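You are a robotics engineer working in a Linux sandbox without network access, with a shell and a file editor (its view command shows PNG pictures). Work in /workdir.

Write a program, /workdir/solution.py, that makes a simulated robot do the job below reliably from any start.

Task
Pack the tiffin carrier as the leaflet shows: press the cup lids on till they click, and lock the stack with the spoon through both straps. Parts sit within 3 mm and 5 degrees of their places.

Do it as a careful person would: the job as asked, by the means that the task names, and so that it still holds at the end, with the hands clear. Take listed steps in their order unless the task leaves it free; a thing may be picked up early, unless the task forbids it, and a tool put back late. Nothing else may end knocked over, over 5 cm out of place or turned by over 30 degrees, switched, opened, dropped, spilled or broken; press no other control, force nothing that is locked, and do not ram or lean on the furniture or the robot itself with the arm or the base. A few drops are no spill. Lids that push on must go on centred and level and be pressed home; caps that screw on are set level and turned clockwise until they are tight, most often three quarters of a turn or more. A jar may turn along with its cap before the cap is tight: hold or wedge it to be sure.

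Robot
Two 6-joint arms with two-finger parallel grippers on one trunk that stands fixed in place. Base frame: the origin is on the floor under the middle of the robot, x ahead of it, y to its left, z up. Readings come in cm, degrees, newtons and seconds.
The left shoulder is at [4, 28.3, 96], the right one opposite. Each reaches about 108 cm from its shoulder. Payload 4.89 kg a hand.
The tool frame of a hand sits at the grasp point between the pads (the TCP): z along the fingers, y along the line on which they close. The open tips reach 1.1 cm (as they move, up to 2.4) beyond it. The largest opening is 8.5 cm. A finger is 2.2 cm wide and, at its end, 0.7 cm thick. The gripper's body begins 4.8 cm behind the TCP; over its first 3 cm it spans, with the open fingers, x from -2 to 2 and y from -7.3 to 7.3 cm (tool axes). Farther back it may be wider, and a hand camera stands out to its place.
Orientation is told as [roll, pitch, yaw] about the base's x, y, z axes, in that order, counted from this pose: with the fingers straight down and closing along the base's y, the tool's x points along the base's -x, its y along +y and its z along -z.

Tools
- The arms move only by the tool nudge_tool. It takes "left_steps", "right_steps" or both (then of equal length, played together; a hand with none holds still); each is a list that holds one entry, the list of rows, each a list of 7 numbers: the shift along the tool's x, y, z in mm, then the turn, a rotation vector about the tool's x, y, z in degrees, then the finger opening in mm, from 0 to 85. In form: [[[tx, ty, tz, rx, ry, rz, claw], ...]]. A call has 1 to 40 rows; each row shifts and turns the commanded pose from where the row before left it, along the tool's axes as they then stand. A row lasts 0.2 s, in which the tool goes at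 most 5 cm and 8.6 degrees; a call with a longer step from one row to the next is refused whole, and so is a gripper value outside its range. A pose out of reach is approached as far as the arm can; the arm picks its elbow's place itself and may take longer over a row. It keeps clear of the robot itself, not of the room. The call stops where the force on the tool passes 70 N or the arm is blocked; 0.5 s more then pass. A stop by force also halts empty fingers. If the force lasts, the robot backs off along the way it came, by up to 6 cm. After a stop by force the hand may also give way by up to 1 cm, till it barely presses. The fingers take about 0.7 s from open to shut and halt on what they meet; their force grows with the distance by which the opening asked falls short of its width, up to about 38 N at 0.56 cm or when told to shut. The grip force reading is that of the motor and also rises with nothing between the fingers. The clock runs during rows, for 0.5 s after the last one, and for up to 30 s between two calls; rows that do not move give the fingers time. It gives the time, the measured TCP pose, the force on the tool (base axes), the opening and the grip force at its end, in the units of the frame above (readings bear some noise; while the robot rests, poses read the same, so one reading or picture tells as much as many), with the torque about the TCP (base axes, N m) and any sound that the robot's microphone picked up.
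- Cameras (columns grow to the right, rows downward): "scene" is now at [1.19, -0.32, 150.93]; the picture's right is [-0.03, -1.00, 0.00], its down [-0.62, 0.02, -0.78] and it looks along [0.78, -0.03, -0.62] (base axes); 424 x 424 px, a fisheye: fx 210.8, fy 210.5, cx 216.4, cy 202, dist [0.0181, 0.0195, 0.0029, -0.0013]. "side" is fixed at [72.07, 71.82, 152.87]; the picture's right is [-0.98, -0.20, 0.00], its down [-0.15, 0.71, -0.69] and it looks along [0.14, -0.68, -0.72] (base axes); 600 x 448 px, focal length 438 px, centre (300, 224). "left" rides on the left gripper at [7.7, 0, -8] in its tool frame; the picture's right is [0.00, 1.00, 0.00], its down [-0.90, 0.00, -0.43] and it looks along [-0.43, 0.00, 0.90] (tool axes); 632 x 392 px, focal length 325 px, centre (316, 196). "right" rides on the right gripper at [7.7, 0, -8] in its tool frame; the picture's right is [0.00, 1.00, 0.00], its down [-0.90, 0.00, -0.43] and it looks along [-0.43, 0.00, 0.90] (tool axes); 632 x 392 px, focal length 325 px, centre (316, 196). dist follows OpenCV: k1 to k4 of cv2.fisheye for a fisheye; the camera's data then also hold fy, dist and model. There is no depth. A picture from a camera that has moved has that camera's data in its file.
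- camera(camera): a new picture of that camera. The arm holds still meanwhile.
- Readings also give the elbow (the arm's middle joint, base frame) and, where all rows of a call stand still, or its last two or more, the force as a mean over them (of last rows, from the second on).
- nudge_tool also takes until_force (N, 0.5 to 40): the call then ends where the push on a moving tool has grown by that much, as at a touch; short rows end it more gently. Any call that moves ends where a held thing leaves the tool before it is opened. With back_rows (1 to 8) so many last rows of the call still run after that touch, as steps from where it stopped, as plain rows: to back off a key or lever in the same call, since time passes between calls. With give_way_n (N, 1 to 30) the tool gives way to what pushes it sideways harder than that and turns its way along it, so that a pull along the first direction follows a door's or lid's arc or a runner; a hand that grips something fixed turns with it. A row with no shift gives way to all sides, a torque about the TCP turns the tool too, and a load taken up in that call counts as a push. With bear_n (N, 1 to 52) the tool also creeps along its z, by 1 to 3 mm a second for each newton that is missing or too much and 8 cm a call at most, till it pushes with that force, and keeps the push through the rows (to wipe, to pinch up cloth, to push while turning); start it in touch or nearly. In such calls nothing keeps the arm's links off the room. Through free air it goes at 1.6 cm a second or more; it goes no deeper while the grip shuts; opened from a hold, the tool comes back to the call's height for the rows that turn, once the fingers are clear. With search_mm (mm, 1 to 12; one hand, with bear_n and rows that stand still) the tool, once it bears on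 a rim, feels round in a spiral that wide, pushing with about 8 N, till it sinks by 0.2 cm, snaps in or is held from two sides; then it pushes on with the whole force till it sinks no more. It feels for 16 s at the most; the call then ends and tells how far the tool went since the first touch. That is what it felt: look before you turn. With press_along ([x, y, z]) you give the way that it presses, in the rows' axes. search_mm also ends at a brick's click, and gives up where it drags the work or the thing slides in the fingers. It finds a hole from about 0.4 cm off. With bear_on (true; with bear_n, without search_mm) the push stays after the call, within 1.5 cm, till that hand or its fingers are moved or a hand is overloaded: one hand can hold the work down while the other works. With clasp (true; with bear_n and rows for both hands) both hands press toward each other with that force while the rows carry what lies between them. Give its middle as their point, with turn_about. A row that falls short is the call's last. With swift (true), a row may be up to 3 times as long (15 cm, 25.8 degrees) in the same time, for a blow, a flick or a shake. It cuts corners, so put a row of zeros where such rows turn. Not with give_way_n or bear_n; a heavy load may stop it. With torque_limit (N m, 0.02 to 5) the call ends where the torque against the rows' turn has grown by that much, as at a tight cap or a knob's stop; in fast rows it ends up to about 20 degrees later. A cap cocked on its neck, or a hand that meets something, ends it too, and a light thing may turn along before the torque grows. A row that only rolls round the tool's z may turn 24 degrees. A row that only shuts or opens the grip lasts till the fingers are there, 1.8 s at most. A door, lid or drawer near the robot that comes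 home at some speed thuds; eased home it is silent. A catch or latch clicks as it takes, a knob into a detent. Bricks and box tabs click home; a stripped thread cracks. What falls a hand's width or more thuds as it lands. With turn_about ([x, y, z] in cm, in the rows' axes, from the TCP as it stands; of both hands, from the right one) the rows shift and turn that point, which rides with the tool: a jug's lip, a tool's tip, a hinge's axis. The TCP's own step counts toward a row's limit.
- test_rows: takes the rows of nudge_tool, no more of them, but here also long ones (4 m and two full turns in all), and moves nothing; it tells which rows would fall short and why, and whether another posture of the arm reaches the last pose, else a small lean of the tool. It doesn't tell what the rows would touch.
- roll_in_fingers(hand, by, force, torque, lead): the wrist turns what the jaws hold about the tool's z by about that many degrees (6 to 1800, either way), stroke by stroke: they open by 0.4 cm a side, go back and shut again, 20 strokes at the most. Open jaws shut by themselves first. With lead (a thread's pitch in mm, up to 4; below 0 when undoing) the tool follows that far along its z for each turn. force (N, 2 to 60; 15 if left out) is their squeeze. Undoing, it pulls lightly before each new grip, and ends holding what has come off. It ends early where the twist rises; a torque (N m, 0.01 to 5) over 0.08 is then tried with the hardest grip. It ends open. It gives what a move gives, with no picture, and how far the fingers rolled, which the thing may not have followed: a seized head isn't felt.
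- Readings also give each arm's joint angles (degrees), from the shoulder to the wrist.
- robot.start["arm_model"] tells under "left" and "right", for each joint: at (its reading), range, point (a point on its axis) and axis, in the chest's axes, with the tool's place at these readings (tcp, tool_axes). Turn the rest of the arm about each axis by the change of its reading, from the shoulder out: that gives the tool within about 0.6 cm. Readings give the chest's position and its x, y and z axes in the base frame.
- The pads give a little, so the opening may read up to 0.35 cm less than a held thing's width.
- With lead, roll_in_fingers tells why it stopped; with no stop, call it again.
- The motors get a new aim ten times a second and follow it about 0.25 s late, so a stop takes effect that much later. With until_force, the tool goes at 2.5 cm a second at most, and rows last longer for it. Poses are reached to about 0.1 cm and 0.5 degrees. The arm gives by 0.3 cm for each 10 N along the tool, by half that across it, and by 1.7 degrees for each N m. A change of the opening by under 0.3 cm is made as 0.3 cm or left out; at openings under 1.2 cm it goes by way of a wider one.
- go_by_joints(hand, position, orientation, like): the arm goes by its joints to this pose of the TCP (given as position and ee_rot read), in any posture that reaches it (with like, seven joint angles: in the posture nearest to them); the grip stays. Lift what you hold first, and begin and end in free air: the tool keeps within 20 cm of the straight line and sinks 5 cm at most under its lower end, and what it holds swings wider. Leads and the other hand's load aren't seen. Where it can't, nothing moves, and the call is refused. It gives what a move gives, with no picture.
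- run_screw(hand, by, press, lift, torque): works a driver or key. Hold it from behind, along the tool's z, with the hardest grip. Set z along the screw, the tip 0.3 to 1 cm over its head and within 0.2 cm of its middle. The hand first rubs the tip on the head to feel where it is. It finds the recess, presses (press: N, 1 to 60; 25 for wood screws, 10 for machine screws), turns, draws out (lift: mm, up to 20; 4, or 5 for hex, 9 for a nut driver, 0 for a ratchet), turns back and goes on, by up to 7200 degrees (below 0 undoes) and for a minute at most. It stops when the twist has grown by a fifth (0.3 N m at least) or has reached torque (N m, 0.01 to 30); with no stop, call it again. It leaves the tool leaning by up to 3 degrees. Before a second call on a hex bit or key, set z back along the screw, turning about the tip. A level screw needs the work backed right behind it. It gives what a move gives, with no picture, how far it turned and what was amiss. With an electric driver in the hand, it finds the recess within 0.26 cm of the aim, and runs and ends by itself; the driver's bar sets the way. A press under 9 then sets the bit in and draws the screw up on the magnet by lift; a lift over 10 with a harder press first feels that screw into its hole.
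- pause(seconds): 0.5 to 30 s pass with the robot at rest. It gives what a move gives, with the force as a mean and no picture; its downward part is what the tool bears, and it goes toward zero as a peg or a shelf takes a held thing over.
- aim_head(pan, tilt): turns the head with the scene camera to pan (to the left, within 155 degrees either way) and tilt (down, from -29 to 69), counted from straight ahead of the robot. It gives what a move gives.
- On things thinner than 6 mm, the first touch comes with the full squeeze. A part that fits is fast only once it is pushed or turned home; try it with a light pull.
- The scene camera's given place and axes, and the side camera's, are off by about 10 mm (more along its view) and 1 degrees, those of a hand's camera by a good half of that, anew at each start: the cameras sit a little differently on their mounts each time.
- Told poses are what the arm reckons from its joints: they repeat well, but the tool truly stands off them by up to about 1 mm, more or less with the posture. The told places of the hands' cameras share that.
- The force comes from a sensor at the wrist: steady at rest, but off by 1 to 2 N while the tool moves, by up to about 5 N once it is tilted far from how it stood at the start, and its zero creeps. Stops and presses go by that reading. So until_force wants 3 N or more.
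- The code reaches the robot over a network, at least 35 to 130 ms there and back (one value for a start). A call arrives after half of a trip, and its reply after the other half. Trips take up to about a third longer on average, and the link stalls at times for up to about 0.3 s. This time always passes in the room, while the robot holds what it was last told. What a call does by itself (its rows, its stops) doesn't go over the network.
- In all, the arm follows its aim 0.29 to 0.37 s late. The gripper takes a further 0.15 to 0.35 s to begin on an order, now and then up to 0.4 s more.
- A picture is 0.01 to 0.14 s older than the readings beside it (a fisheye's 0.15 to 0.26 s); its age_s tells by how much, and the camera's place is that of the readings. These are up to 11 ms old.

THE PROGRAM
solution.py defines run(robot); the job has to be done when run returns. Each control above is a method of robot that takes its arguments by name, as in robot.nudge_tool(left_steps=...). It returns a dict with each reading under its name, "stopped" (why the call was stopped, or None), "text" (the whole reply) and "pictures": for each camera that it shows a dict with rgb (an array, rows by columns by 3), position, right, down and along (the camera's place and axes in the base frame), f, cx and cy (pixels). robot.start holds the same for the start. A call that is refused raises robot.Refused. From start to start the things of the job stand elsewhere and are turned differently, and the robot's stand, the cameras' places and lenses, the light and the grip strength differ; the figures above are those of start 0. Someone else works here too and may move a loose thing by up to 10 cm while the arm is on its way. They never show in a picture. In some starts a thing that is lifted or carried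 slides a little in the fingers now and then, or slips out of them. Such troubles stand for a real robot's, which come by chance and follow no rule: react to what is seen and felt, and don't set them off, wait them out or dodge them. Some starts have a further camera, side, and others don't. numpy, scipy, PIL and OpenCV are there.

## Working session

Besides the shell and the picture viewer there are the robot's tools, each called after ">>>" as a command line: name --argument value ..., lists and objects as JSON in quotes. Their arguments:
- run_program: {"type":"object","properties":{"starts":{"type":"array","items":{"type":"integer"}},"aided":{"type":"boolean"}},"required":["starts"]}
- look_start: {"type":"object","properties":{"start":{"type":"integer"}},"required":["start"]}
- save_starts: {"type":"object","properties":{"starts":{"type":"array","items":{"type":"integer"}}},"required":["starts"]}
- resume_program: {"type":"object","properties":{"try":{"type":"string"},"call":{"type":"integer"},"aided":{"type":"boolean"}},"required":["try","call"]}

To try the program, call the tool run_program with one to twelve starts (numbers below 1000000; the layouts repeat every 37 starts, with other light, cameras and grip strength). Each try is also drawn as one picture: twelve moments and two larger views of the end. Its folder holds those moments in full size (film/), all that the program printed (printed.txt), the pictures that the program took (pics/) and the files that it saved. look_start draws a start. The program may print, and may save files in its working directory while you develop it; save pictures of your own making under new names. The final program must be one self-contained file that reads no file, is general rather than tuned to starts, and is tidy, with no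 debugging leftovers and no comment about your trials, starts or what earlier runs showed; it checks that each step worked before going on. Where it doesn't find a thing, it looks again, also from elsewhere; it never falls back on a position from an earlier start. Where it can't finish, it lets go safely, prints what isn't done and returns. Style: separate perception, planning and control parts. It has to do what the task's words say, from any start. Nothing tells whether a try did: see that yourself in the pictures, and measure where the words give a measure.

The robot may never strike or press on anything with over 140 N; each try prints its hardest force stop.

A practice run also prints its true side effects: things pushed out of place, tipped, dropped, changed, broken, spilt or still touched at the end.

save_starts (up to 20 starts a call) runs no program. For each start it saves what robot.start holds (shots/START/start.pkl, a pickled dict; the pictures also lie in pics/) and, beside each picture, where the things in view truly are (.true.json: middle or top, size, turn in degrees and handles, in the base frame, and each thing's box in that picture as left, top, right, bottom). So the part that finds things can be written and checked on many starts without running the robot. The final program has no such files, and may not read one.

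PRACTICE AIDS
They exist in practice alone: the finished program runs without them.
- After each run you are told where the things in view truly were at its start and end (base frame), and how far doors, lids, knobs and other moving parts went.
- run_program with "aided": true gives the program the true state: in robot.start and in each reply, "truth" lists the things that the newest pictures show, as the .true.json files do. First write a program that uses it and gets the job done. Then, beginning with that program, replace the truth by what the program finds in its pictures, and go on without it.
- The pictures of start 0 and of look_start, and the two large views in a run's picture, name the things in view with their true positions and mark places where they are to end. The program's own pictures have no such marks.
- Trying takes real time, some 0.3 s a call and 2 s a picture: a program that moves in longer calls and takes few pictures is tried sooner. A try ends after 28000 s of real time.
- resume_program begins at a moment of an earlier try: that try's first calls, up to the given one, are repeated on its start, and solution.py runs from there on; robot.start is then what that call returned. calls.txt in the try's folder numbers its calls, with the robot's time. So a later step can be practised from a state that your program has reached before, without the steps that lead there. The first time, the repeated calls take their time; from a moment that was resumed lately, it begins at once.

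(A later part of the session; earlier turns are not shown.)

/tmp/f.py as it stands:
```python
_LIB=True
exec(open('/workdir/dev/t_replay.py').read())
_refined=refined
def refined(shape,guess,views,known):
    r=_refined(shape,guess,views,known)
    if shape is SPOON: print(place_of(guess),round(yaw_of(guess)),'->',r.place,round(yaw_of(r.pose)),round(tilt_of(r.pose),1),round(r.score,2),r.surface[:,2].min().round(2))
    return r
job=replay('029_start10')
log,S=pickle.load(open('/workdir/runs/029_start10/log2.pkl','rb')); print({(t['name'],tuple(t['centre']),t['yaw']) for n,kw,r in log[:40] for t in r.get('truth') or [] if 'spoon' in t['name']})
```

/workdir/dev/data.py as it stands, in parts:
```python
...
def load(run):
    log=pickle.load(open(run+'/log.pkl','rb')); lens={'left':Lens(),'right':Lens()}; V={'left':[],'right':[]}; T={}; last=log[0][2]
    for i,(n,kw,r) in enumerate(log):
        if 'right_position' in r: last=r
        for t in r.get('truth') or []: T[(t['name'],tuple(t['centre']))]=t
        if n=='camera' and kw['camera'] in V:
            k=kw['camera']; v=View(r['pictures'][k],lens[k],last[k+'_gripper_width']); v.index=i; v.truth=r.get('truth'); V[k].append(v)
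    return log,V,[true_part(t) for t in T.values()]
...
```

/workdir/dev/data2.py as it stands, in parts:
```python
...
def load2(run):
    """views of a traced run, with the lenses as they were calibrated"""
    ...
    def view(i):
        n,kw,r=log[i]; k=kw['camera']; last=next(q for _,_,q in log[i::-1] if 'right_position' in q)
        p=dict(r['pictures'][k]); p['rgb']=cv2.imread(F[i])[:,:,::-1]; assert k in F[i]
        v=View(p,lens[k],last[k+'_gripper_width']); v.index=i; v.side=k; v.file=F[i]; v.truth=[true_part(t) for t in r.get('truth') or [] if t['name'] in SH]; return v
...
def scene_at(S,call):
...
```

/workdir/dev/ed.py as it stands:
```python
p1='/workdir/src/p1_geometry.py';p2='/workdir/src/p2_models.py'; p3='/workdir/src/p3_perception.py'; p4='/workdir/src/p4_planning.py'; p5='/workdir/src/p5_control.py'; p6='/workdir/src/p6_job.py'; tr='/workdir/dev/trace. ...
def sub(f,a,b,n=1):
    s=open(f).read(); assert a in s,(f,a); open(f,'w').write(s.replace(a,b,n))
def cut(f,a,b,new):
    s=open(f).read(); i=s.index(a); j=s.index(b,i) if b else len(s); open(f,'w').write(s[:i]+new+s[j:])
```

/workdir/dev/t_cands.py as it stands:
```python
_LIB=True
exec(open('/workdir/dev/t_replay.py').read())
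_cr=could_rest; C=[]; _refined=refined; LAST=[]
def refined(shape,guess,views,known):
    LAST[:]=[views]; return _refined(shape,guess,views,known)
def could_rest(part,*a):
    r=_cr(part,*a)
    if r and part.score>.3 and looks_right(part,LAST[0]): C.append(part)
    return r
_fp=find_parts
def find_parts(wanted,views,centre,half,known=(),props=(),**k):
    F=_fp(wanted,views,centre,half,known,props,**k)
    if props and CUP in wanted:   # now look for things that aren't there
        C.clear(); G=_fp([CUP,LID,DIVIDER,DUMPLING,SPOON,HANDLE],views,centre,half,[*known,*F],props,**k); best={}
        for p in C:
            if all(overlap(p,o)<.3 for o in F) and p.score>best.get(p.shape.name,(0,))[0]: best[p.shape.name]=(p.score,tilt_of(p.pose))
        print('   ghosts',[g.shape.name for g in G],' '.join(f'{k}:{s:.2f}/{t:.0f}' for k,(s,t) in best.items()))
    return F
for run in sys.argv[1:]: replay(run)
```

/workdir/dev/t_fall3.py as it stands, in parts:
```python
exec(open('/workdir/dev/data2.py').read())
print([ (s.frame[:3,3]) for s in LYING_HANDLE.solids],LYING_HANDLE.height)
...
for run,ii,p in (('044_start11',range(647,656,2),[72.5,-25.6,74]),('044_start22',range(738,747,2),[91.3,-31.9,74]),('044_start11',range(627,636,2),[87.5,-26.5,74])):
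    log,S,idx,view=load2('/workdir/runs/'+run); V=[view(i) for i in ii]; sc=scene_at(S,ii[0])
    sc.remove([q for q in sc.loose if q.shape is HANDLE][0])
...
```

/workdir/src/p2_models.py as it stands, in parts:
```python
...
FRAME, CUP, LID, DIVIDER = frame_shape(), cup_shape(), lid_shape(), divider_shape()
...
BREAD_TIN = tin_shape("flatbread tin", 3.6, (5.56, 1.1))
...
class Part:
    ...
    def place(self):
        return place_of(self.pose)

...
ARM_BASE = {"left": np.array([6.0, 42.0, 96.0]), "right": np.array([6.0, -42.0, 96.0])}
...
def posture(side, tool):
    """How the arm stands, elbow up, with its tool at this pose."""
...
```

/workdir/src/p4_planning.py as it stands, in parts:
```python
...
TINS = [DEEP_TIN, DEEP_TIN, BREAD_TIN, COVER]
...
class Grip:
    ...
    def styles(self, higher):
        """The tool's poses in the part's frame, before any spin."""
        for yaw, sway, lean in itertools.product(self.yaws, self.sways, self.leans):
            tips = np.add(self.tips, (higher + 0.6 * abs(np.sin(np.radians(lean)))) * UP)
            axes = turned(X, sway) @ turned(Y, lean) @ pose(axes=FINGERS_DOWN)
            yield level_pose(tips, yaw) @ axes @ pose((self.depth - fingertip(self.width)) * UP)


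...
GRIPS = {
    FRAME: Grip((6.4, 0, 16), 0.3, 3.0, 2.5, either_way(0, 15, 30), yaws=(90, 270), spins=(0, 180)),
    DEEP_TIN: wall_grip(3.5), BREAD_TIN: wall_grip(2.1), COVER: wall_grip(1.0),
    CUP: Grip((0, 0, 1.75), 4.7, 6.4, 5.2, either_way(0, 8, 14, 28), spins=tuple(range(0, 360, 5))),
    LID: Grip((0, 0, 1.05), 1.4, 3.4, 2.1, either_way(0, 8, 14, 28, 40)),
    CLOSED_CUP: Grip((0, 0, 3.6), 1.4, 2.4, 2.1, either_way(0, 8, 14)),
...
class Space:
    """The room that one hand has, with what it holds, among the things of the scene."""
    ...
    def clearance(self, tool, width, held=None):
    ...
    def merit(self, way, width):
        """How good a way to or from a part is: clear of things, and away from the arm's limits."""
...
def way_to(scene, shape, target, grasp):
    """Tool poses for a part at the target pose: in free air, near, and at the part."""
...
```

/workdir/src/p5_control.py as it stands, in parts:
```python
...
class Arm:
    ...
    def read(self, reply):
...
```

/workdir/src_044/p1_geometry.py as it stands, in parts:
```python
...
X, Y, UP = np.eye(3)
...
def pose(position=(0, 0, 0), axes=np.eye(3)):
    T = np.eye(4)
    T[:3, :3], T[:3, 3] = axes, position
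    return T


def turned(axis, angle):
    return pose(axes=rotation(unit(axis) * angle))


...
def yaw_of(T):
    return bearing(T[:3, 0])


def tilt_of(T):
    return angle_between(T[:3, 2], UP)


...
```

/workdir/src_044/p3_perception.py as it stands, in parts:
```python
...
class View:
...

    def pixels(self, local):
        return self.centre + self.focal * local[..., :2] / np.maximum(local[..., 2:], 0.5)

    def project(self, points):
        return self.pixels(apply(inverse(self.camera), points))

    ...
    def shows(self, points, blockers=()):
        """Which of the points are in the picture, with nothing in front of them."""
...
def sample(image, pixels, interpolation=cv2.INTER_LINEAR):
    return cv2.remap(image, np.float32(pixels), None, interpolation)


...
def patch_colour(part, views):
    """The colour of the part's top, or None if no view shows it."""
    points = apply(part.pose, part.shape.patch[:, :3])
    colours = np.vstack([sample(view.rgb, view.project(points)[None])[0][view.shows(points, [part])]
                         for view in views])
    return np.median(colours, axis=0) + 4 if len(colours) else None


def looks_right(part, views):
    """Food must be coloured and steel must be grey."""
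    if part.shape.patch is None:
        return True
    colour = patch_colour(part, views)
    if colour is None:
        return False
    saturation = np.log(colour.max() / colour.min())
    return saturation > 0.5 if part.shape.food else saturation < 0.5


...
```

```bash
cd /workdir; ls runs | tr '\n' ' '; echo; cat dev/data2.py; cat dev/trace.py; cat build.sh; du -sh runs
```

```text
002_start1 004_start0 005_start6 006_start6 007_start6 008_start0 008_start22 008_start6 008_start7 009_start6 010_start6 011_start6 012_start6 013_start6 014_start6 015_start0 015_start5 015_start6 016_start0 016_start5 016_start6 017_start0 017_start1 017_start22 018_start10 018_start11 018_start12 018_start18 018_start2 018_start21 018_start3 018_start4 018_start5 018_start6 018_start7 018_start8 019_start2 019_start6 020_start6 021_start0 021_start2 021_start6 021_start7 022_start0 022_start1 022_start10 022_start2 022_start22 022_start3 022_start36 022_start4 022_start5 022_start6 022_start7 022_start8 023_start6 024_start6 025_start6 026_start6 027_start7 028_start3 029_start0 029_start1 029_start10 029_start11 029_start12 029_start2 029_start22 029_start36 029_start4 029_start5 029_start8 029_start9 030_start0 031_start0 032_start0 033_start0 034_start6 035_start6 036_start6 037_start6 038_start0 038_start11 038_start12 038_start13 038_start14 038_start15 038_start16 038_start18 038_start2 038_start22 038_start36 038_start4 039_start4 040_start4 041_start14 042_start0 042_start1 042_start18 043_start1 043_start14 043_start18 044_start1 044_start10 044_start11 044_start16 044_start18 044_start19 044_start22 044_start23 044_start3 044_start5 044_start7 044_start8 045_start11 046_start22 047_start17 047_start20 047_start21 047_start24 047_start25 047_start26 047_start27 047_start28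 047_start29 047_start30 047_start43 047_start46 
exec(open('/workdir/dev/data.py').read())
def load2(run):
    """views of a traced run, with the lenses as they were calibrated"""
    log,S=pickle.load(open(run+'/log2.pkl','rb')); lens={k:Lens() for k in ARM_BASE}
    for k in lens: lens[k].correction=S[-1][2][k][0] if S else np.eye(4)
    for n,kw,r in log:
        if 'right_position' in r: last=r
        if n=='camera' and kw['camera'] in lens:
            k=kw['camera']; lens[k].note(r['pictures'][k],pose(last[k+'_position'],Rotation.from_euler('xyz',last[k+'_ee_rot'],degrees=True).as_matrix()@FINGERS_DOWN))
    files=sorted(f for f in glob.glob(run+'/pics/*.png') if not f.split('/')[-1].startswith('000'))
    files.sort(key=lambda f:int(f.split('/')[-1].split('_')[0])); idx=[i for i,(n,kw,r) in enumerate(log) if n=='camera']; F=dict(zip(idx,files[-len(idx):]))
    def view(i):
        n,kw,r=log[i]; k=kw['camera']; last=next(q for _,_,q in log[i::-1] if 'right_position' in q)
        p=dict(r['pictures'][k]); p['rgb']=cv2.imread(F[i])[:,:,::-1]; assert k in F[i]
        v=View(p,lens[k],last[k+'_gripper_width']); v.index=i; v.side=k; v.file=F[i]; v.truth=[true_part(t) for t in r.get('truth') or [] if t['name'] in SH]; return v
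    return log,S,idx,view
SHAPES={v.name:v for v in list(globals().values()) if isinstance(v,Shape)}
ST={s.name:s for s in STEPS}
def scene_at(S,call):
    d=[s[1] for s in S if s[0]<=call][-1]; P=lambda t:Part(SHAPES[t[0]],np.array(t[1]),t[2],t[3])
    sc=Scene([Part(b,np.array(T)) for b,T in zip(BOARDS,d['boards'])]); sc.loose=[P(t) for t in d['loose']]; sc.frame_missing=False
    sc.done=[ST[n] for n in d['done']]; sc.packed={ST[n]:P(t) for n,t in d['packed'].items()}
    if d['stack']:
        sc.stack=Part(FRAME,np.array(d['stack']))
        for s in sc.done[1:]:
            if s.shape.radius>6: sc.stack.shape=joined('stack',sc.stack.shape,s.shape,s.seat,period=180,rests=[0],doubts=FRAME.doubts,least_score=FRAME.least_score)
    return sc


# ---- dev only
import time as _t, traceback as _tb, contextlib as _cl, pickle as _pk
np.set_printoptions(precision=2,suppress=True,linewidth=220)
_NAMES={'frame':'tiffin frame','stack':'tiffin frame','spoon':'locking spoon','threaded spoon':'locking spoon','lid':'relish cup lid','cover':'tiffin cover','divider':'tiffin divider','dumpling':'fried dumpling','deep tin':'deep tiffin tin','flatbread tin':'flatbread tin','cup':'relish cup','closed cup':'relish cup','handle':'tiffin handle','lying cup':'relish cup','upturned cup':'relish cup','upturned lid':'relish cup lid','lying handle':'tiffin handle'}
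_SHAPES={v.name:v for v in list(globals().values()) if isinstance(v,Shape)}
_RESUME=None; _RESUMES={}
class _Rec:
    def __init__(s,robot):
        s._r=robot; s.start=robot.start; s.Refused=robot.Refused; s.log=[('start',{},robot.start)]; s.truth=robot.start.get('truth') or []; s.t0=_t.time(); s.time=0
    def __getattr__(s,n):
        f=getattr(s._r,n)
        def g(**kw):
            r=f(**kw); s.time=r.get('time_s',s.time)
            if r.get('truth') and n=='camera': s.truth=r['truth']
            q=dict(r); q['pictures']={k:{**p,'rgb':None} for k,p in r.get('pictures',{}).items()}
            s.log.append((n,kw,q))
            if r.get('stopped') and 'by as much as was asked' not in r['stopped'] or r.get('heard'): _say('   REPLY',(r.get('stopped') or '')[:130],r.get('heard',''))
            return r
        return g
def _say(*a): print(f'[{len(_R.log)-1}]',*a,flush=True)
def _true(part,truth=None):
    c=[t for t in (truth or _R.truth) if t['name']==_NAMES.get(part.shape.name)]
    if not c: return None
    t=min(c,key=lambda t:norm(np.array(t['centre'])-part.middle)); c=np.array(t['centre'],float); c[2]-=t['size'][2]/2
    if 'spoon' in part.shape.name: c[2]+=.5
    if part.shape is DIVIDER: c=c-1.35*heading(t['yaw']+90)
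    return c,t['yaw'],t['tilt']
def _err(part):
    t=_true(part); s=f'{part.shape.name} s{part.score:.2f} tilt {tilt_of(part.pose):.1f}'
    if t is None or norm(part.place-t[0])>4: return s+f' at {part.place}'
    per=part.shape.period or (180 if part.shape.name=='stack' else 0)
    return s+f'/{t[2]} err {part.place-t[0]}'+(f' yaw {wrapped(yaw_of(part.pose)-t[1],per):.1f}' if per else '')
def _wrap(cls,name,before=None,after=None):
    f=getattr(cls,name,None)
    if f is None: return
    def g(s,*a,**k):
        m=before(s,*a,**k) if before else None
        r=f(s,*a,**k)
        if after: after(s,r,m,*a,**k)
        return r
    setattr(cls,name,g)
def _state(j):
    sc=j.scene; P=lambda p:(p.shape.name,p.pose.tolist(),float(p.score),float(p.redness))
    _S.append((len(_R.log)-1,dict(boards=[b.pose.tolist() for b in sc.boards],loose=[P(p) for p in sc.loose],stack=sc.stack and sc.stack.pose.tolist(),packed={s.name:P(p) for s,p in sc.packed.items()},done=[s.name for s in sc.done],
        arms={k:(a.lens.correction.tolist(),a.lens.told_mount.tolist(),a.bias.tolist(),float(a.claw)) for k,a in j.arms.items()},ready=j.ready,busy=j.busy.side),{k:(a.lens.correction,0) for k,a in j.arms.items()}))
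    _pk.dump((_R.log,_S),open('log2.pkl','wb'))
def _restore(j,r,m,robot):
    global _J; _J=j
    d=_RESUME
    if not d: return
    ST={s.name:s for s in STEPS}; P=lambda t:Part(_SHAPES[t[0]],np.array(t[1]),t[2],t[3])
    j.scene=sc=Scene([Part(b,np.array(T)) for b,T in zip(BOARDS,d['boards'])]); sc.loose=[P(t) for t in d['loose']]; j.origin=sc.table
    sc.done=[ST[n] for n in d['done']]; sc.packed={ST[n]:P(t) for n,t in d['packed'].items()}
    if d['stack']:
        sc.stack=Part(FRAME,np.array(d['stack']))
        for s in sc.done[1:]:
            if s.shape.radius>6: sc.stack.shape=joined('stack',sc.stack.shape,s.shape,s.seat,period=180,rests=[0],doubts=FRAME.doubts,least_score=FRAME.least_score)
    for k,(c,z,b,claw) in d['arms'].items():
        a=j.arms[k]; a.lens.correction,a.bias,a.claw=np.array(c),np.array(b),claw; a.read(robot.start); a.lens.told_mount,a.lens.count=(np.array(z) if z else MOUNT),100
    j.ready,j.busy=d['ready'],j.arms[d['busy']]
_S=[]
def _insp(j,r,m,*a):
    sc=j.scene; t0=_true(sc.stack)
    for st,p in sc.packed.items():
        e=inverse(sc.stack.pose@st.seat)@p.pose; t=_true(p); tr=''
        if t and t0:
            F=level_pose(t0[0],yaw_of(sc.stack.pose)+wrapped(t0[1]-yaw_of(sc.stack.pose),180)); tr=f'true {apply(inverse(F@st.seat),t[0])} {t[2]}'
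        _say(f'  SEAT {st.name} s{p.score:.2f} off {place_of(e)} tilt {tilt_of(e):.1f} yaw {wrapped(yaw_of(e),p.shape.period or .001):.1f} misfit {misfit(p,sc.seat_of(st)):.2f}',tr)
_wrap(Job,'__init__',after=_restore)
_wrap(Job,'survey',after=lambda j,r,m:_RESUME or _say('survey missing',[s.name for s in j.scene.missing()],[round(float(b.score),2) for b in j.scene.boards],'\n   ',{k:step_of(a.lens.correction) for k,a in j.arms.items()},'\n   ',' '.join(f'{p.shape.name}:{p.score:.2f}/{tilt_of(p.pose):.0f}' for p in j.scene.loose)))
_wrap(Job,'grasp',before=lambda j,p,plan:_say(f'PICK {p.shape.name} {p.place} {plan.side} slant {180-tilt_of(plan.grasp):.0f} merit {plan.merit:.2f} t={_t.time()-_R.t0:.0f} sim={_R.time:.0f}'))
_wrap(Job,'follow',after=lambda j,r,m,p,v,*a:_say('   follow',len(v),r,_err(p),_RAW[0]) if len(v)==2 or not r else None)
_fit=fit
def fit(part,views,freedom,*a,**k):
    r=_fit(part,views,freedom,*a,**k)
    if list(freedom[:3])==[1,1,.3]: _say('   stack',len(views),_err(r))
    elif list(freedom[:3])==[2,2,.1] or (part.shape.name!='stack' and len(views)==3 and freedom[2]==2 and k=={} and len(a)==2): _RAW[0]=f'raw s{r.score:.2f} z {r.place[2]:.2f} t {tilt_of(r.pose):.1f}'
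    return r
_RAW=['']
_wrap(Job,'find_stack',after=lambda j,r,m:_say('FOUND STACK',_err(j.scene.stack)))
_wrap(Arm,'feel',after=lambda a,r,m,c,f,s:s==.07 and _say('   thread hit',r,f'short {a.short_of(_J.scene.seat_of(LOCK)):.2f}',(a.place-place_of(c[0])),'tip',apply(inverse(_J.scene.seat_of(LOCK))@a.pose@a.held.pose,TIP*X)[1:],'F',a.force))
_complete,_survey=Job.complete,Job.survey
Job.complete=lambda j,t:None if t[-1] in j.scene.done else _complete(j,t)
Job.survey=lambda j:None if j.scene else _survey(j)
_wrap(Arm,'look',before=lambda a:a.held and a.held.pose.copy(),after=lambda a,v,m:a.held and _say('   held',_err(v.held),'moved',step_of(a.held.pose@inverse(m))))
_wrap(Arm,'lower',after=lambda a,r,m,goal,*k:_say(f'   lowered {r:.2f} miss {a.place-place_of(goal)} F {a.force} w {a.width}'))
_wrap(Job,'inspect',after=_insp)
_wrap(Job,'take_stock',after=lambda j,r,m:(_state(j),_say('  stock')))
_wrap(Job,'look_over',before=lambda j,spot,t:_say('look over',spot,[s.name for s in j.scene.missing()]),after=lambda j,r,m,*a:_say('   now missing',[s.name for s in j.scene.missing()],_err(j.scene.loose[-1]) if j.scene.loose else ''))
_run=run
def run(robot):
    global _R,_RESUME
    _R=_Rec(robot); t=robot.start.get('time_s',1e9)
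    if _RESUMES and t>0: _RESUME=_RESUMES[min(_RESUMES,key=lambda k:abs(k-t))]
    with open('out.txt','w') as f, _cl.redirect_stdout(f):
        try: _run(_R)
        except Exception: print(_tb.format_exc())
        _say(f'END t={_t.time()-_R.t0:.0f} cpu={_t.process_time():.0f} sim={_R.time:.0f}')
    _pk.dump((_R.log,_S),open('log2.pkl','wb'))
    print(''.join(l for l in open('out.txt') if l.startswith(('Setback','Stopped','The carrier','Traceback')))[-600:])
#!/bin/bash
cd /workdir; cat src/p[1-6]*.py > solution.py; for f in "$@"; do cat dev/$f.py >> solution.py; done; python3 -c "import ast;ast.parse(open('solution.py').read())"
5.5G	runs
```

```bash
cd /workdir; cat > dev/t_sat.py <<'E'
exec(open('/workdir/dev/data2.py').read())
import collections
for run in sys.argv[1:]:
    try: log,S,idx,view=load2('/workdir/runs/'+run)
    except Exception as e: print(run,'x'); continue
    if not S: continue
    V=[view(i) for i in idx[:16] if log[i][1]['camera'] in ARM_BASE]
    sc=scene_at(S,S[0][0]); out=collections.defaultdict(list)
    for p in sc.loose:
        if p.shape.patch is not None:
            c=patch_colour(p,[v for v in V if v.side==('right' if p.shape not in TINS else 'left')])
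            if c is not None: out[p.shape.name].append(c)
    f=lambda c:f'{np.log(c.max()/c.min()):.2f}'
    cups=sorted(out['cup'],key=lambda c:c[0]/c[1])
    print(run,'cup',[f(c) for c in cups],cups[0].round() if cups else '','lid',[f(c) for c in out['lid']],out['lid'][0].round() if out['lid'] else '','dump',min(map(f,out['dumpling']),default=0),'bread',[f(c) for c in out['flatbread tin']],'steel',[f(c) for c in out['deep tin']+out['cover']],flush=True)
E
OMP_NUM_THREADS=1 python3 dev/t_sat.py $(ls runs | grep -E '^(038|044|047)') | tr -d "'"
```

```text
038_start0 cup [0.61, 1.20, 0.91] [69. 77. 42.] lid [0.19, 0.18, 0.24] [153. 144. 127.] dump 1.08 bread [0.84] steel [0.27, 0.26, 0.24]
038_start11 cup [0.55, 1.17, 0.98] [60. 70. 41.] lid [0.06, 0.08, 0.07] [136. 133. 128.] dump 0.95 bread [0.58] steel [0.11, 0.10, 0.06]
038_start12 cup [0.63, 1.25, 0.98] [69. 81. 43.] lid [0.19, 0.17, 0.16] [143. 131. 118.] dump 1.04 bread [0.69] steel [0.26, 0.22, 0.20]
038_start13 cup [0.72, 1.48, 1.18] [32. 37. 18.] lid [0.12, 0.15, 0.15] [76. 70. 68.] dump 1.11 bread [0.71] steel [0.19, 0.19, 0.14]
038_start14 cup [0.65, 1.31, 1.03] [51. 59. 31.] lid [0.20, 0.18, 0.17] [111. 101.  91.] dump 1.03 bread [0.85] steel [0.34, 0.31, 0.28]
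038_start15 cup [0.78, 1.48, 1.25] [57. 65. 30.] lid [0.17, 0.18, 0.21] [103.  92.  86.] dump 1.09 bread [0.71] steel [0.20, 0.16, 0.15]
038_start16 cup [0.64, 1.25, 1.02] [59. 72. 38.] lid [0.11, 0.07, 0.11] [120. 113. 108.] dump 0.88 bread [0.70] steel [0.19, 0.23, 0.20]
038_start2 cup [0.69, 1.25, 1.04] [55. 68. 34.] lid [0.11, 0.12, 0.13] [124. 118. 111.] dump 1.02 bread [0.72] steel [0.20, 0.22, 0.20]
038_start22 cup [0.71, 1.34, 1.07] [44. 51. 25.] lid [0.22, 0.20, 0.19] [111.  98.  89.] dump 1.06 bread [0.71] steel [0.20, 0.18, 0.18]
038_start36 cup [0.51, 1.04, 0.77] [56. 69. 42.] lid [0.03, 0.08, 0.06] [139. 140. 137.] dump 0.89 bread [0.59] steel [0.05, 0.09, 0.02]
038_start4 cup [0.76, 1.39, 1.16] [69. 81. 38.] lid [0.15, 0.14, 0.10] [131. 121. 113.] dump 0.89 bread [0.77] steel [0.17, 0.25, 0.20]Traceback (most recent call last):
  File "/workdir/dev/t_sat.py", line 11, in <module>
    c=patch_colour(p,[v for v in V if v.side==('right' if p.shape not in TINS else 'left')])
  File "p3_perception", line 381, in patch_colour
    return _nx.concatenate(arrs, 0, dtype=dtype, casting=casting)
           ~~~~~~~~~~~~~~~^^^^^^^^^^^^^^^^^^^^^^^^^^^^^^^^^^^^^^^
ValueError: need at least one array to concatenate
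```

```bash
cd /workdir; sed -i 's/    if not S: continue/    if not S or len(idx)<16 or S[0][0]<20: continue/' dev/t_sat.py; OMP_NUM_THREADS=1 python3 dev/t_sat.py $(ls runs | grep -E '^(044|047)') | tr -d "'"
```

```text
Traceback (most recent call last):
  File "/workdir/dev/t_sat.py", line 11, in <module>
    c=patch_colour(p,[v for v in V if v.side==('right' if p.shape not in TINS else 'left')])
  File "p3_perception", line 381, in patch_colour
ValueError: need at least one array to concatenate
```

```bash
cd /workdir; sed -i "s/c=patch_colour(p,\[v for v in V if v.side==('right' if p.shape not in TINS else 'left')\])/c=patch_colour(p,[v for v in V if v.side==('right' if p.shape not in TINS else 'left')] or V)/" dev/t_sat.py; OMP_NUM_THREADS=1 python3 dev/t_sat.py $(ls runs | grep -E '^(044|047)') | tr -d "'"
```

```text
044_start1 cup [0.77, 1.35, 1.09] [53. 66. 30.] lid [0.16, 0.14, 0.19] [117. 108.  99.] dump 1.06 bread [0.72] steel [0.18, 0.19, 0.17]
044_start10 cup [0.60, 1.21, 0.89] [63. 74. 41.] lid [0.15, 0.14, 0.13] [138. 126. 119.] dump 0.98 bread [0.72] steel [0.26, 0.29, 0.25]
044_start11 cup [0.56, 1.17, 0.97] [59. 71. 41.] lid [0.05, 0.09, 0.06] [134. 131. 126.] dump 0.93 bread [0.59] steel [0.10, 0.09, 0.07]
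044_start16 cup [0.65, 1.26, 1.03] [59. 72. 38.] lid [0.10, 0.07, 0.10] [120. 114. 109.] dump 0.89 bread [0.69] steel [0.18, 0.23, 0.20]
044_start18 cup [0.80, 1.52, 1.22] [57. 68. 31.] lid [0.13, 0.15, 0.06] [105.  98.  93.] dump 0.89 bread [0.68] steel [0.15, 0.10, 0.09]
044_start19 cup [0.69, 1.33, 1.05] [67. 79. 39.] lid [0.18, 0.21, 0.18] [143. 131. 119.] dump 0.99 bread [0.65] steel [0.08, 0.11, 0.08]
044_start22 cup [0.71, 1.35, 1.09] [43. 51. 25.] lid [0.22, 0.20, 0.20] [111.  98.  89.] dump 1.03 bread [0.71] steel [0.19, 0.17, 0.18]
044_start23 cup [0.60, 1.21, 0.93] [64. 76. 41.] lid [0.13, 0.12, 0.03] [137. 129. 120.] dump 0.97 bread [0.79] steel [0.25, 0.28, 0.24]
044_start3 cup [0.68, 1.38, 1.00] [45. 49. 25.] lid [0.27, 0.30, 0.26] [114.  99.  87.] dump 1.14 bread [0.80] steel [0.24, 0.31, 0.25]
044_start5 cup [0.68, 1.32, 1.05] [58. 70. 36.] lid [0.13, 0.15, 0.04] [114. 107. 100.] dump 1.05 bread [0.75] steel [0.20, 0.21, 0.19]
044_start7 cup [0.69, 1.22, 1.04] [72. 92. 46.] lid [0.01, 0.05, 0.15] [127. 126. 125.] dump 0.94 bread [0.63] steel [0.07, 0.13, 0.04]
044_start8 cup [0.63, 1.36, 1.00] [60. 72. 38.] lid [0.12, 0.14, 0.11] [127. 118. 113.] dump 0.95 bread [0.64] steel [0.15, 0.13, 0.12]
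047_start17 cup [0.88, 1.59, 1.37] [66. 75. 31.] lid [0.33, 0.35, 0.33] [104.  88.  75.] dump 1.26 bread [0.84] steel [0.34, 0.29, 0.24]
047_start20 cup [0.76, 1.50, 1.25] [71. 79. 37.] lid [0.25, 0.24, 0.27] [131. 112. 102.] dump 1.09 bread [0.74] steel [0.22, 0.26, 0.19]
047_start21 cup [0.63, 1.25, 0.98] [61. 70. 37.] lid [0.18, 0.20, 0.16] [137. 124. 114.] dump 1.02 bread [0.72] steel [0.21, 0.23, 0.19]
047_start24 cup [0.65, 1.29, 0.99] [56. 67. 35.] lid [0.12, 0.10, 0.09] [111. 106.  98.] dump 1.00 bread [0.69] steel [0.16, 0.14, 0.15]
047_start25 cup [0.57, 1.23, 0.93] [56. 65. 37.] lid [0.11, 0.13, 0.14] [128. 119. 115.] dump 0.99 bread [0.62] steel [0.09, 0.06, 0.04]
047_start26 cup [0.65, 1.32, 1.03] [50. 62. 33.] lid [0.02, 0.03, 0.02] [ 99.  98. 100.] dump 0.94 bread [0.49] steel [0.02, 0.01, 0.03]
047_start27 cup [0.57, 1.26, 0.88] [44. 52. 29.] lid [0.14, 0.17, 0.12] [102.  96.  89.] dump 1.08 bread [0.70] steel [0.12, 0.18, 0.15]
047_start28 cup [0.54, 1.27, 0.98] [41. 51. 30.] lid [0.11, 0.09, 0.08] [109. 105.  98.] dump 0.97 bread [0.78] steel [0.21, 0.20, 0.17]
047_start29 cup [0.59, 1.34, 1.00] [60. 65. 36.] lid [0.28, 0.27, 0.28] [124. 110.  94.] dump 1.12 bread [0.83] steel [0.33, 0.28, 0.27]
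047_start43 cup [0.54, 1.11, 0.83] [49. 60. 35.] lid [0.04, 0.04, 0.08] [120. 118. 114.] dump 1.00 bread [0.64] steel [0.06, 0.09, 0.06]
047_start46 cup [0.49, 1.03, 0.83] [69. 80. 49.] lid [0.13, 0.11, 0.09] [144. 135. 127.] dump 1.01 bread [0.62] steel [0.05, 0.07, 0.04]
```

```bash
cd /workdir; cat > dev/t_sat2.py <<'E'
exec(open('/workdir/dev/data2.py').read())
import collections
for run in sys.argv[1:]:
    log,S,idx,view=load2('/workdir/runs/'+run)
    if not S or len(idx)<16 or S[0][0]<20: continue
    V=[view(i) for i in idx[:16] if log[i][1]['camera'] in ARM_BASE]
    sc=scene_at(S,S[0][0]); out=collections.defaultdict(list); W={}
    for side in ARM_BASE:
        cs=[]
        for v in V:
            if v.side==side:
                m=cv2.erode(1-v.free,np.ones((25,25),np.uint8),borderValue=0)>0
                cs.append(np.median(np.log((v.rgb[m]+4)/(v.rgb[m][:,1:2]+4)),axis=0))
        if cs: W[side]=np.median(cs,0)
    if len(W)<2: continue
    for p in sc.loose:
        if p.shape.patch is not None:
            side='right' if p.shape not in TINS else 'left'
            c=patch_colour(p,[v for v in V if v.side==side])
            if c is not None: out[p.shape.name].append(c/np.exp(W[side]))
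    f=lambda c:f'{np.log(c.max()/c.min()):.2f}'
    cups=sorted(out['cup'],key=lambda c:c[0]/c[1])
    print(run,W['right'].round(2),'cup',[f(c) for c in cups],'lid',[f(c) for c in out['lid']],'dump',min(map(f,out['dumpling']),default=0),'bread',[f(c) for c in out['flatbread tin']],'steel',[f(c) for c in out['deep tin']+out['cover']],flush=True)
E
OMP_NUM_THREADS=1 python3 dev/t_sat2.py 047_start17 047_start26 047_start46 047_start43 047_start29 047_start28 044_start3 044_start7 038_start14 038_start36 047_start20| tr -d "'"; ls runs/047_start17/pics | head -8
```

```text
047_start17 [ 0.14  0.   -0.1 ] cup [0.78, 1.35, 1.13] lid [0.09, 0.11, 0.09] dump 1.02 bread [0.67] steel [0.17, 0.13, 0.08]
047_start26 [-0.02  0.    0.12] cup [0.77, 1.47, 1.17] lid [0.13, 0.12, 0.16] dump 1.08 bread [0.64] steel [0.17, 0.15, 0.12]
047_start46 [0.02 0.   0.04] cup [0.53, 1.04, 0.85] lid [0.14, 0.12, 0.11] dump 1.03 bread [0.70] steel [0.13, 0.15, 0.12]
047_start43 [-0.01  0.    0.06] cup [0.60, 1.19, 0.91] lid [0.12, 0.11, 0.16] dump 1.08 bread [0.73] steel [0.15, 0.18, 0.15]
047_start29 [ 0.08  0.   -0.06] cup [0.53, 1.19, 0.85] lid [0.13, 0.12, 0.13] dump 0.97 bread [0.69] steel [0.19, 0.13, 0.12]
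047_start28 [-0.01  0.    0.04] cup [0.58, 1.32, 1.02] lid [0.16, 0.14, 0.13] dump 1.02 bread [0.73] steel [0.17, 0.15, 0.13]
044_start3 [ 0.11  0.   -0.05] cup [0.63, 1.21, 0.83] lid [0.11, 0.13, 0.09] dump 0.97 bread [0.67] steel [0.11, 0.18, 0.12]
044_start7 [-0.03  0.    0.07] cup [0.76, 1.32, 1.14] lid [0.12, 0.06, 0.05] dump 1.04 bread [0.68] steel [0.11, 0.18, 0.09]
038_start14 [0.05 0.   0.  ] cup [0.65, 1.26, 0.98] lid [0.15, 0.13, 0.12] dump 0.97 bread [0.70] steel [0.19, 0.16, 0.13]
038_start36 [-0.02  0.    0.05] cup [0.56, 1.11, 0.84] lid [0.09, 0.15, 0.13] dump 0.97 bread [0.69] steel [0.14, 0.18, 0.12]
047_start20 [ 0.12  0.   -0.03] cup [0.73, 1.34, 1.10] lid [0.10, 0.09, 0.11] dump 0.93 bread [0.66] steel [0.13, 0.18, 0.11]
000_left.json
000_left.png
000_right.json
000_right.png
000_scene.json
000_scene.png
000_side.json
000_side.png
```

```bash
cd /workdir; cat > /tmp/e.py <<'E'
exec(open('/workdir/dev/ed.py').read())
sub(p3,'''    def pixels(self, local):''','''    @functools.cached_property
    def cast(self):
        """The colour that grey has in this picture, as the fingers show it."""
        fingers = self.rgb[cv2.dilate(self.free, np.ones((25, 25), np.uint8)) == 0] + 4
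        return np.median(fingers / fingers[:, 1:2], axis=0)

    def pixels(self, local):''')
sub(p3,'''    colours = np.vstack([sample(view.rgb, view.project(points)[None])[0][view.shows(points, [part])]
                         for view in views])
    return np.median(colours, axis=0) + 4 if len(colours) else None''','''    colours = np.vstack([(sample(view.rgb, view.project(points)[None])[0, view.shows(points, [part])] + 4) / view.cast
                         for view in views])
    return np.median(colours, axis=0) if len(colours) else None''')
sub(p3,'''    saturation = np.log(colour.max() / colour.min())
    return saturation > 0.5 if part.shape.food else saturation < 0.5''','''    return (np.log(colour.max() / colour.min()) > 0.36) == part.shape.food''')
E
python3 /tmp/e.py; (OMP_NUM_THREADS=1 python3 dev/t_cands.py 047_start30 047_start28 047_start17 047_start26 047_start46 > /tmp/a.txt &  OMP_NUM_THREADS=1 python3 dev/t_cands.py 047_start29 044_start3 044_start22 044_start8 044_start18 > /tmp/b.txt; wait); cat /tmp/a.txt /tmp/b.txt
```

```text
   ghosts [] handle:0.37/3 spoon:0.45/20
047_start30 31s missing [] lid:0.62/0/e7.8
   ghosts [] handle:0.39/5 lid:0.31/20 spoon:0.35/11 lying cup:0.34/2
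047_start28 29s missing [] lid:0.64/0/e14.9 cup:0.63/39/e0.1
   ghosts [] spoon:0.38/17
047_start17 26s missing [] lid:0.59/0/e7.9
   ghosts [] spoon:0.46/11 handle:0.30/9
047_start26 29s missing [] lid:0.64/0/e10.6 flatbread tin:0.63/16/e0.1
   ghosts [] spoon:0.43/17 lying cup:0.32/4
047_start46 28s missing [] lid:0.66/0/e13.2
   ghosts [] spoon:0.45/14
047_start29 29s missing [] lid:0.67/0/e7.7 flatbread tin:0.61/15/e0.2
   ghosts [] spoon:0.38/17
044_start3 28s missing [] lid:0.64/0/e8.2 flatbread tin:0.63/17/e0.2
   ghosts [] spoon:0.38/4 handle:0.31/3
044_start22 32s missing [] lid:0.56/0/e13.3 cup:0.56/34/e0.1 divider:0.47/21/e1.3 cover:0.67/15/e0.3
   ghosts [] spoon:0.41/15
044_start8 32s missing [] lid:0.62/0/e10.9 cup:0.51/37/e0.1
   ghosts [] spoon:0.40/15 handle:0.31/2
044_start18 32s missing [] lid:0.57/0/e12.3 lid:0.46/52/e0.1 cover:0.66/15/e0.1
```

```bash
cd /workdir; grep -n -E "Setback|survey|PICK|Stopped|END" runs/047_start28/out.txt | cut -c1-200 | head -30; grep -n -E "Setback|PICK|Stopped|END" runs/047_start24/out.txt | cut -c1-200 | tail -22;  grep -A2 survey runs/047_start24/out.txt | cut -c1-400
```

```text
1:[39] survey missing [] [0.36, 0.4] 
5:[39] PICK frame [ 78.17 -16.35  74.03] right slant 0 merit 1.65 t=122 sim=78
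12:[66] PICK deep tin [71.91  5.93 75.6 ] left slant 0 merit 1.61 t=163 sim=144
23:Setback: the hands can't get at the cup.
28:Setback: the hands can't get at the cup.
33:Setback: the hands can't get at the cup.
40:Setback: the hands can't get at the cup.
45:Setback: the hands can't get at the cup.
50:Setback: the hands can't get at the cup.
57:Setback: the hands can't get at the cup.
62:Setback: the hands can't get at the cup.
67:Setback: the hands can't get at the cup.
72:Setback: the hands can't get at the cup.
76:[301] PICK upturned cup [ 73.67 -30.07  75.34] right slant 55 merit 1.52 t=3042 sim=837
80:Setback: the cup had fallen over.
83:[332] PICK lying cup [ 88.84 -22.24  74.04] right slant 45 merit 1.02 t=3070 sim=900
87:Setback: the cup had fallen over.
91:[363] PICK cup [ 91.4  -19.32  74.04] right slant 0 merit 0.57 t=3100 sim=966
101:[396] PICK cup [ 69.62 -41.48  75.6 ] right slant 14 merit 0.73 t=3133 sim=1048
112:[430] PICK cup [ 69.81 -49.26  75.6 ] right slant 14 merit 0.74 t=3169 sim=1131
124:[463] PICK lid [ 77.33 -41.29  75.6 ] right slant 0 merit 0.97 t=3205 sim=1214
137:[496] PICK lid [ 82.31 -31.38  75.6 ] right slant 8 merit 0.79 t=3243 sim=1297
150:[529] PICK lid [ 84.05 -54.65  75.6 ] right slant 8 merit 0.79 t=3281 sim=1379
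164:[562] PICK deep tin [90.81  4.88 75.6 ] left slant 0 merit 1.58 t=3314 sim=1464
185:[616] PICK divider [ 95.03 -57.6   75.6 ] right slant 10 merit 1.38 t=3360 sim=1561
195:[650] PICK dumpling [ 76.79 -56.43  75.6 ] right slant 12 merit 0.37 t=3393 sim=1642
206:[682] PICK dumpling [ 84.5  -39.63  75.6 ] right slant 12 merit 0.40 t=3422 sim=1712
219:[713] PICK dumpling [ 84.65 -46.44  75.6 ] right slant 3 merit 0.31 t=3451 sim=1782
233:[744] PICK flatbread tin [91.28 22.51 75.6 ] left slant 0 merit 1.63 t=3482 sim=1851
244:[778] PICK cover [73.24 30.73 75.6 ] left slant 0 merit 1.19 t=3514 sim=1921
89:[320] PICK lid [ 81.72 -43.93  75.6 ] right slant 8 merit 0.80 t=488 sim=721
102:[353] PICK lid [ 83.74 -34.32  75.6 ] right slant 14 merit 0.65 t=540 sim=803
115:[386] PICK lid [ 87.95 -24.81  75.6 ] right slant 14 merit 0.66 t=590 sim=885
129:[419] PICK deep tin [96.16 12.33 75.6 ] left slant 12 merit 1.51 t=636 sim=967
140:[452] PICK divider [ 95.05 -52.82  75.6 ] right slant 10 merit 1.38 t=680 sim=1040
150:[486] PICK dumpling [ 74.91 -43.74  75.6 ] right slant 12 merit 0.36 t=733 sim=1121
162:[519] PICK dumpling [ 90.93 -39.61  75.6 ] right slant 12 merit 0.39 t=774 sim=1192
174:[550] PICK dumpling [ 90.93 -32.83  75.6 ] right slant 0 merit 0.30 t=813 sim=1263
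188:Setback: the hands can't get at the flatbread tin.
195:Setback: the hands can't get at the flatbread tin.
200:Setback: the hands can't get at the flatbread tin.
205:Setback: the hands can't get at the flatbread tin.
210:Setback: the hands can't get at the flatbread tin.
215:Setback: the hands can't get at the flatbread tin.
220:Setback: the hands can't get at the flatbread tin.
225:Setback: the hands can't get at the flatbread tin.
232:Setback: the hands can't get at the flatbread tin.
237:Setback: the hands can't get at the flatbread tin.
242:Setback: the hands can't get at the flatbread tin.
247:Setback: the hands can't get at the flatbread tin.
248:Stopped: too many tries have failed. Not done: flatbread tin, cover, handle, spoon
249:[820] END t=1584 cpu=500 sim=2076
[41] survey missing [] [0.4, 0.32] 
    {'left': array([-0.21,  0.49, -0.39, -0.01,  0.25, -0.32]), 'right': array([ 0.08, -0.15, -1.16,  0.21, -0.48, -0.03])} 
    handle:0.78/0 spoon:0.79/0 cup:0.70/0 cup:0.70/0 cup:0.67/0 lid:0.67/0 lid:0.65/0 lid:0.64/0 divider:0.61/0 dumpling:0.70/0 dumpling:0.59/0 dumpling:0.64/0 flatbread tin:0.70/0 deep tin:0.68/0 cover:0.68/0 deep tin:0.67/0 frame:0.63/0
```

```bash
cd /workdir; cat > /tmp/t.py <<'E'
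exec(open('/workdir/dev/data2.py').read())
log,S=pickle.load(open('/workdir/runs/047_start28/log2.pkl','rb'))
sc=scene_at(S,100)
for p in sc.loose: print(p.shape.name,p.place.round(1),round(tilt_of(p.pose)),p.pose[:3,2].round(2))
print('stack',sc.stack.place,yaw_of(sc.stack.pose),[b.place for b in sc.boards])
cup=max((p for p in sc.loose if p.shape is CUP),key=lambda p:tilt_of(p.pose))
for side in ARM_BASE:
  space=Space(sc,side,without=cup)
  for lean in (0,14,28,40,55):
    g=replace(GRIPS[CUP],leans=(lean,-lean))
    best=max((space.merit(way_to(sc,CUP,cup.pose,turned(UP,s)@st),g.opening),s) for st in g.styles(0) for s in g.spins)
    cl=max((space.clearance(cup.pose@turned(UP,s)@st,g.opening),s) for st in g.styles(0) for s in g.spins)
    print(side,lean,best,cl)
log,S=pickle.load(open('/workdir/runs/047_start24/log2.pkl','rb'))
sc=scene_at(S,590)
for p in sc.loose: print(p.shape.name,p.place.round(1),round(tilt_of(p.pose)),round(yaw_of(p.pose)))
print('stack',sc.stack.place,yaw_of(sc.stack.pose),[b.place for b in sc.boards])
tin=[p for p in sc.loose if p.shape is BREAD_TIN][0]
for side in ['left']:
  space=Space(sc,side,without=tin)
  for lean in (0,12,24,36):
   for sway in (0,10,20):
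    g=replace(GRIPS[BREAD_TIN],leans=(lean,-lean),sways=(sway,-sway))
    best=max((space.merit(way_to(sc,BREAD_TIN,tin.pose,turned(UP,s)@st),g.opening),s) for st in g.styles(0) for s in g.spins)
    r=min(posture(side,way_to(sc,BREAD_TIN,tin.pose,turned(UP,s)@st)[0]).reach for st in g.styles(0) for s in g.spins)
    print(side,lean,sway,best,r)
E
OMP_NUM_THREADS=1 python3 /tmp/t.py
```

```text
handle [ 91.1 -38.2  76.4] 0 [-0. -0.  1.]
spoon [ 97.  -41.4  76.8] 0 [-0. -0.  1.]
cup [ 69.6 -41.5  75.6] 0 [0. 0. 1.]
cup [ 69.8 -49.3  75.6] 0 [-0. -0.  1.]
lid [ 82.3 -31.4  75.6] 0 [-0.  0.  1.]
lid [ 84.1 -54.6  75.6] 0 [-0. -0.  1.]
lid [ 77.3 -41.3  75.6] 0 [-0.  0.  1.]
divider [ 95.  -57.6  75.6] 0 [-0.  0.  1.]
dumpling [ 84.7 -46.4  75.6] 0 [-0.  0.  1.]
dumpling [ 84.5 -39.6  75.6] 0 [0. 0. 1.]
dumpling [ 76.8 -56.4  75.6] 0 [-0. -0.  1.]
cup [ 73.8 -30.2  75.4] 39 [-0.01  0.63  0.77]
deep tin [90.8  4.9 75.6] 0 [ 0. -0.  1.]
flatbread tin [91.3 22.5 75.6] 0 [0. 0. 1.]
cover [73.2 30.7 75.6] 0 [-0.  0.  1.]
stack [ 74.47 -13.72  74.  ] -92.00501023781058 [array([ 82.41, -45.7 ,  74.  ]), array([84.62, 17.51, 74.  ])]
left 0 (-inf, 355) (np.float64(-1.508089205997038), 140)
left 14 (-inf, 355) (np.float64(-0.7818737138511223), 195)
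left 28 (-inf, 355) (np.float64(0.724709707415073), 40)
left 40 (np.float64(1.1742061803913786), 40) (np.float64(2.4429235050081366), 70)
left 55 (np.float64(1.0882756280588604), 220) (np.float64(2.2362436468250886), 250)
right 0 (-inf, 355) (np.float64(-1.508089205997038), 140)
right 14 (-inf, 355) (np.float64(-0.7818737138511223), 195)
right 28 (-inf, 355) (np.float64(0.724709707415073), 40)
right 40 (np.float64(1.1927752103527294), 40) (np.float64(2.4429235050081366), 70)
right 55 (np.float64(1.1887398376433846), 45) (np.float64(2.2362436468250886), 250)
handle [ 97.6 -31.5  76.4] 0 90
spoon [103.3 -34.9  76.8] 0 -90
flatbread tin [103.3  29.8  75.6] 0 0
cover [85.9 29.3 75.6] 0 0
stack [77.8  -7.43 74.  ] -91.05053465761767 [array([ 89.52, -38.53,  74.  ]), array([88.35, 20.17, 74.  ])]
left 0 0 (-inf, 350) 83.0068397139014
left 0 10 (np.float64(1.1374385144717047), 170) 77.18865227304157
left 0 20 (np.float64(1.1941720756146708), 140) 71.60060766159711
left 12 0 (-inf, 350) 79.73577423950628
left 12 10 (np.float64(1.1846266183476113), 140) 75.39506846851508
left 12 20 (np.float64(1.1979462321143888), 120) 70.5188333721155
left 24 0 (np.float64(1.1999380678804215), 90) 74.03556110119405
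left 24 10 (np.float64(1.1999555501089239), 90) 71.25578066045522
left 24 20 (np.float64(1.1999659501094586), 90) 67.63712473256595
left 36 0 (np.float64(1.1999759753112809), 270) 68.361863599014
left 36 10 (np.float64(1.1999997467266592), 270) 66.5372427188227
left 36 20 (np.float64(1.199992832038668), 90) 64.0579967554233
```

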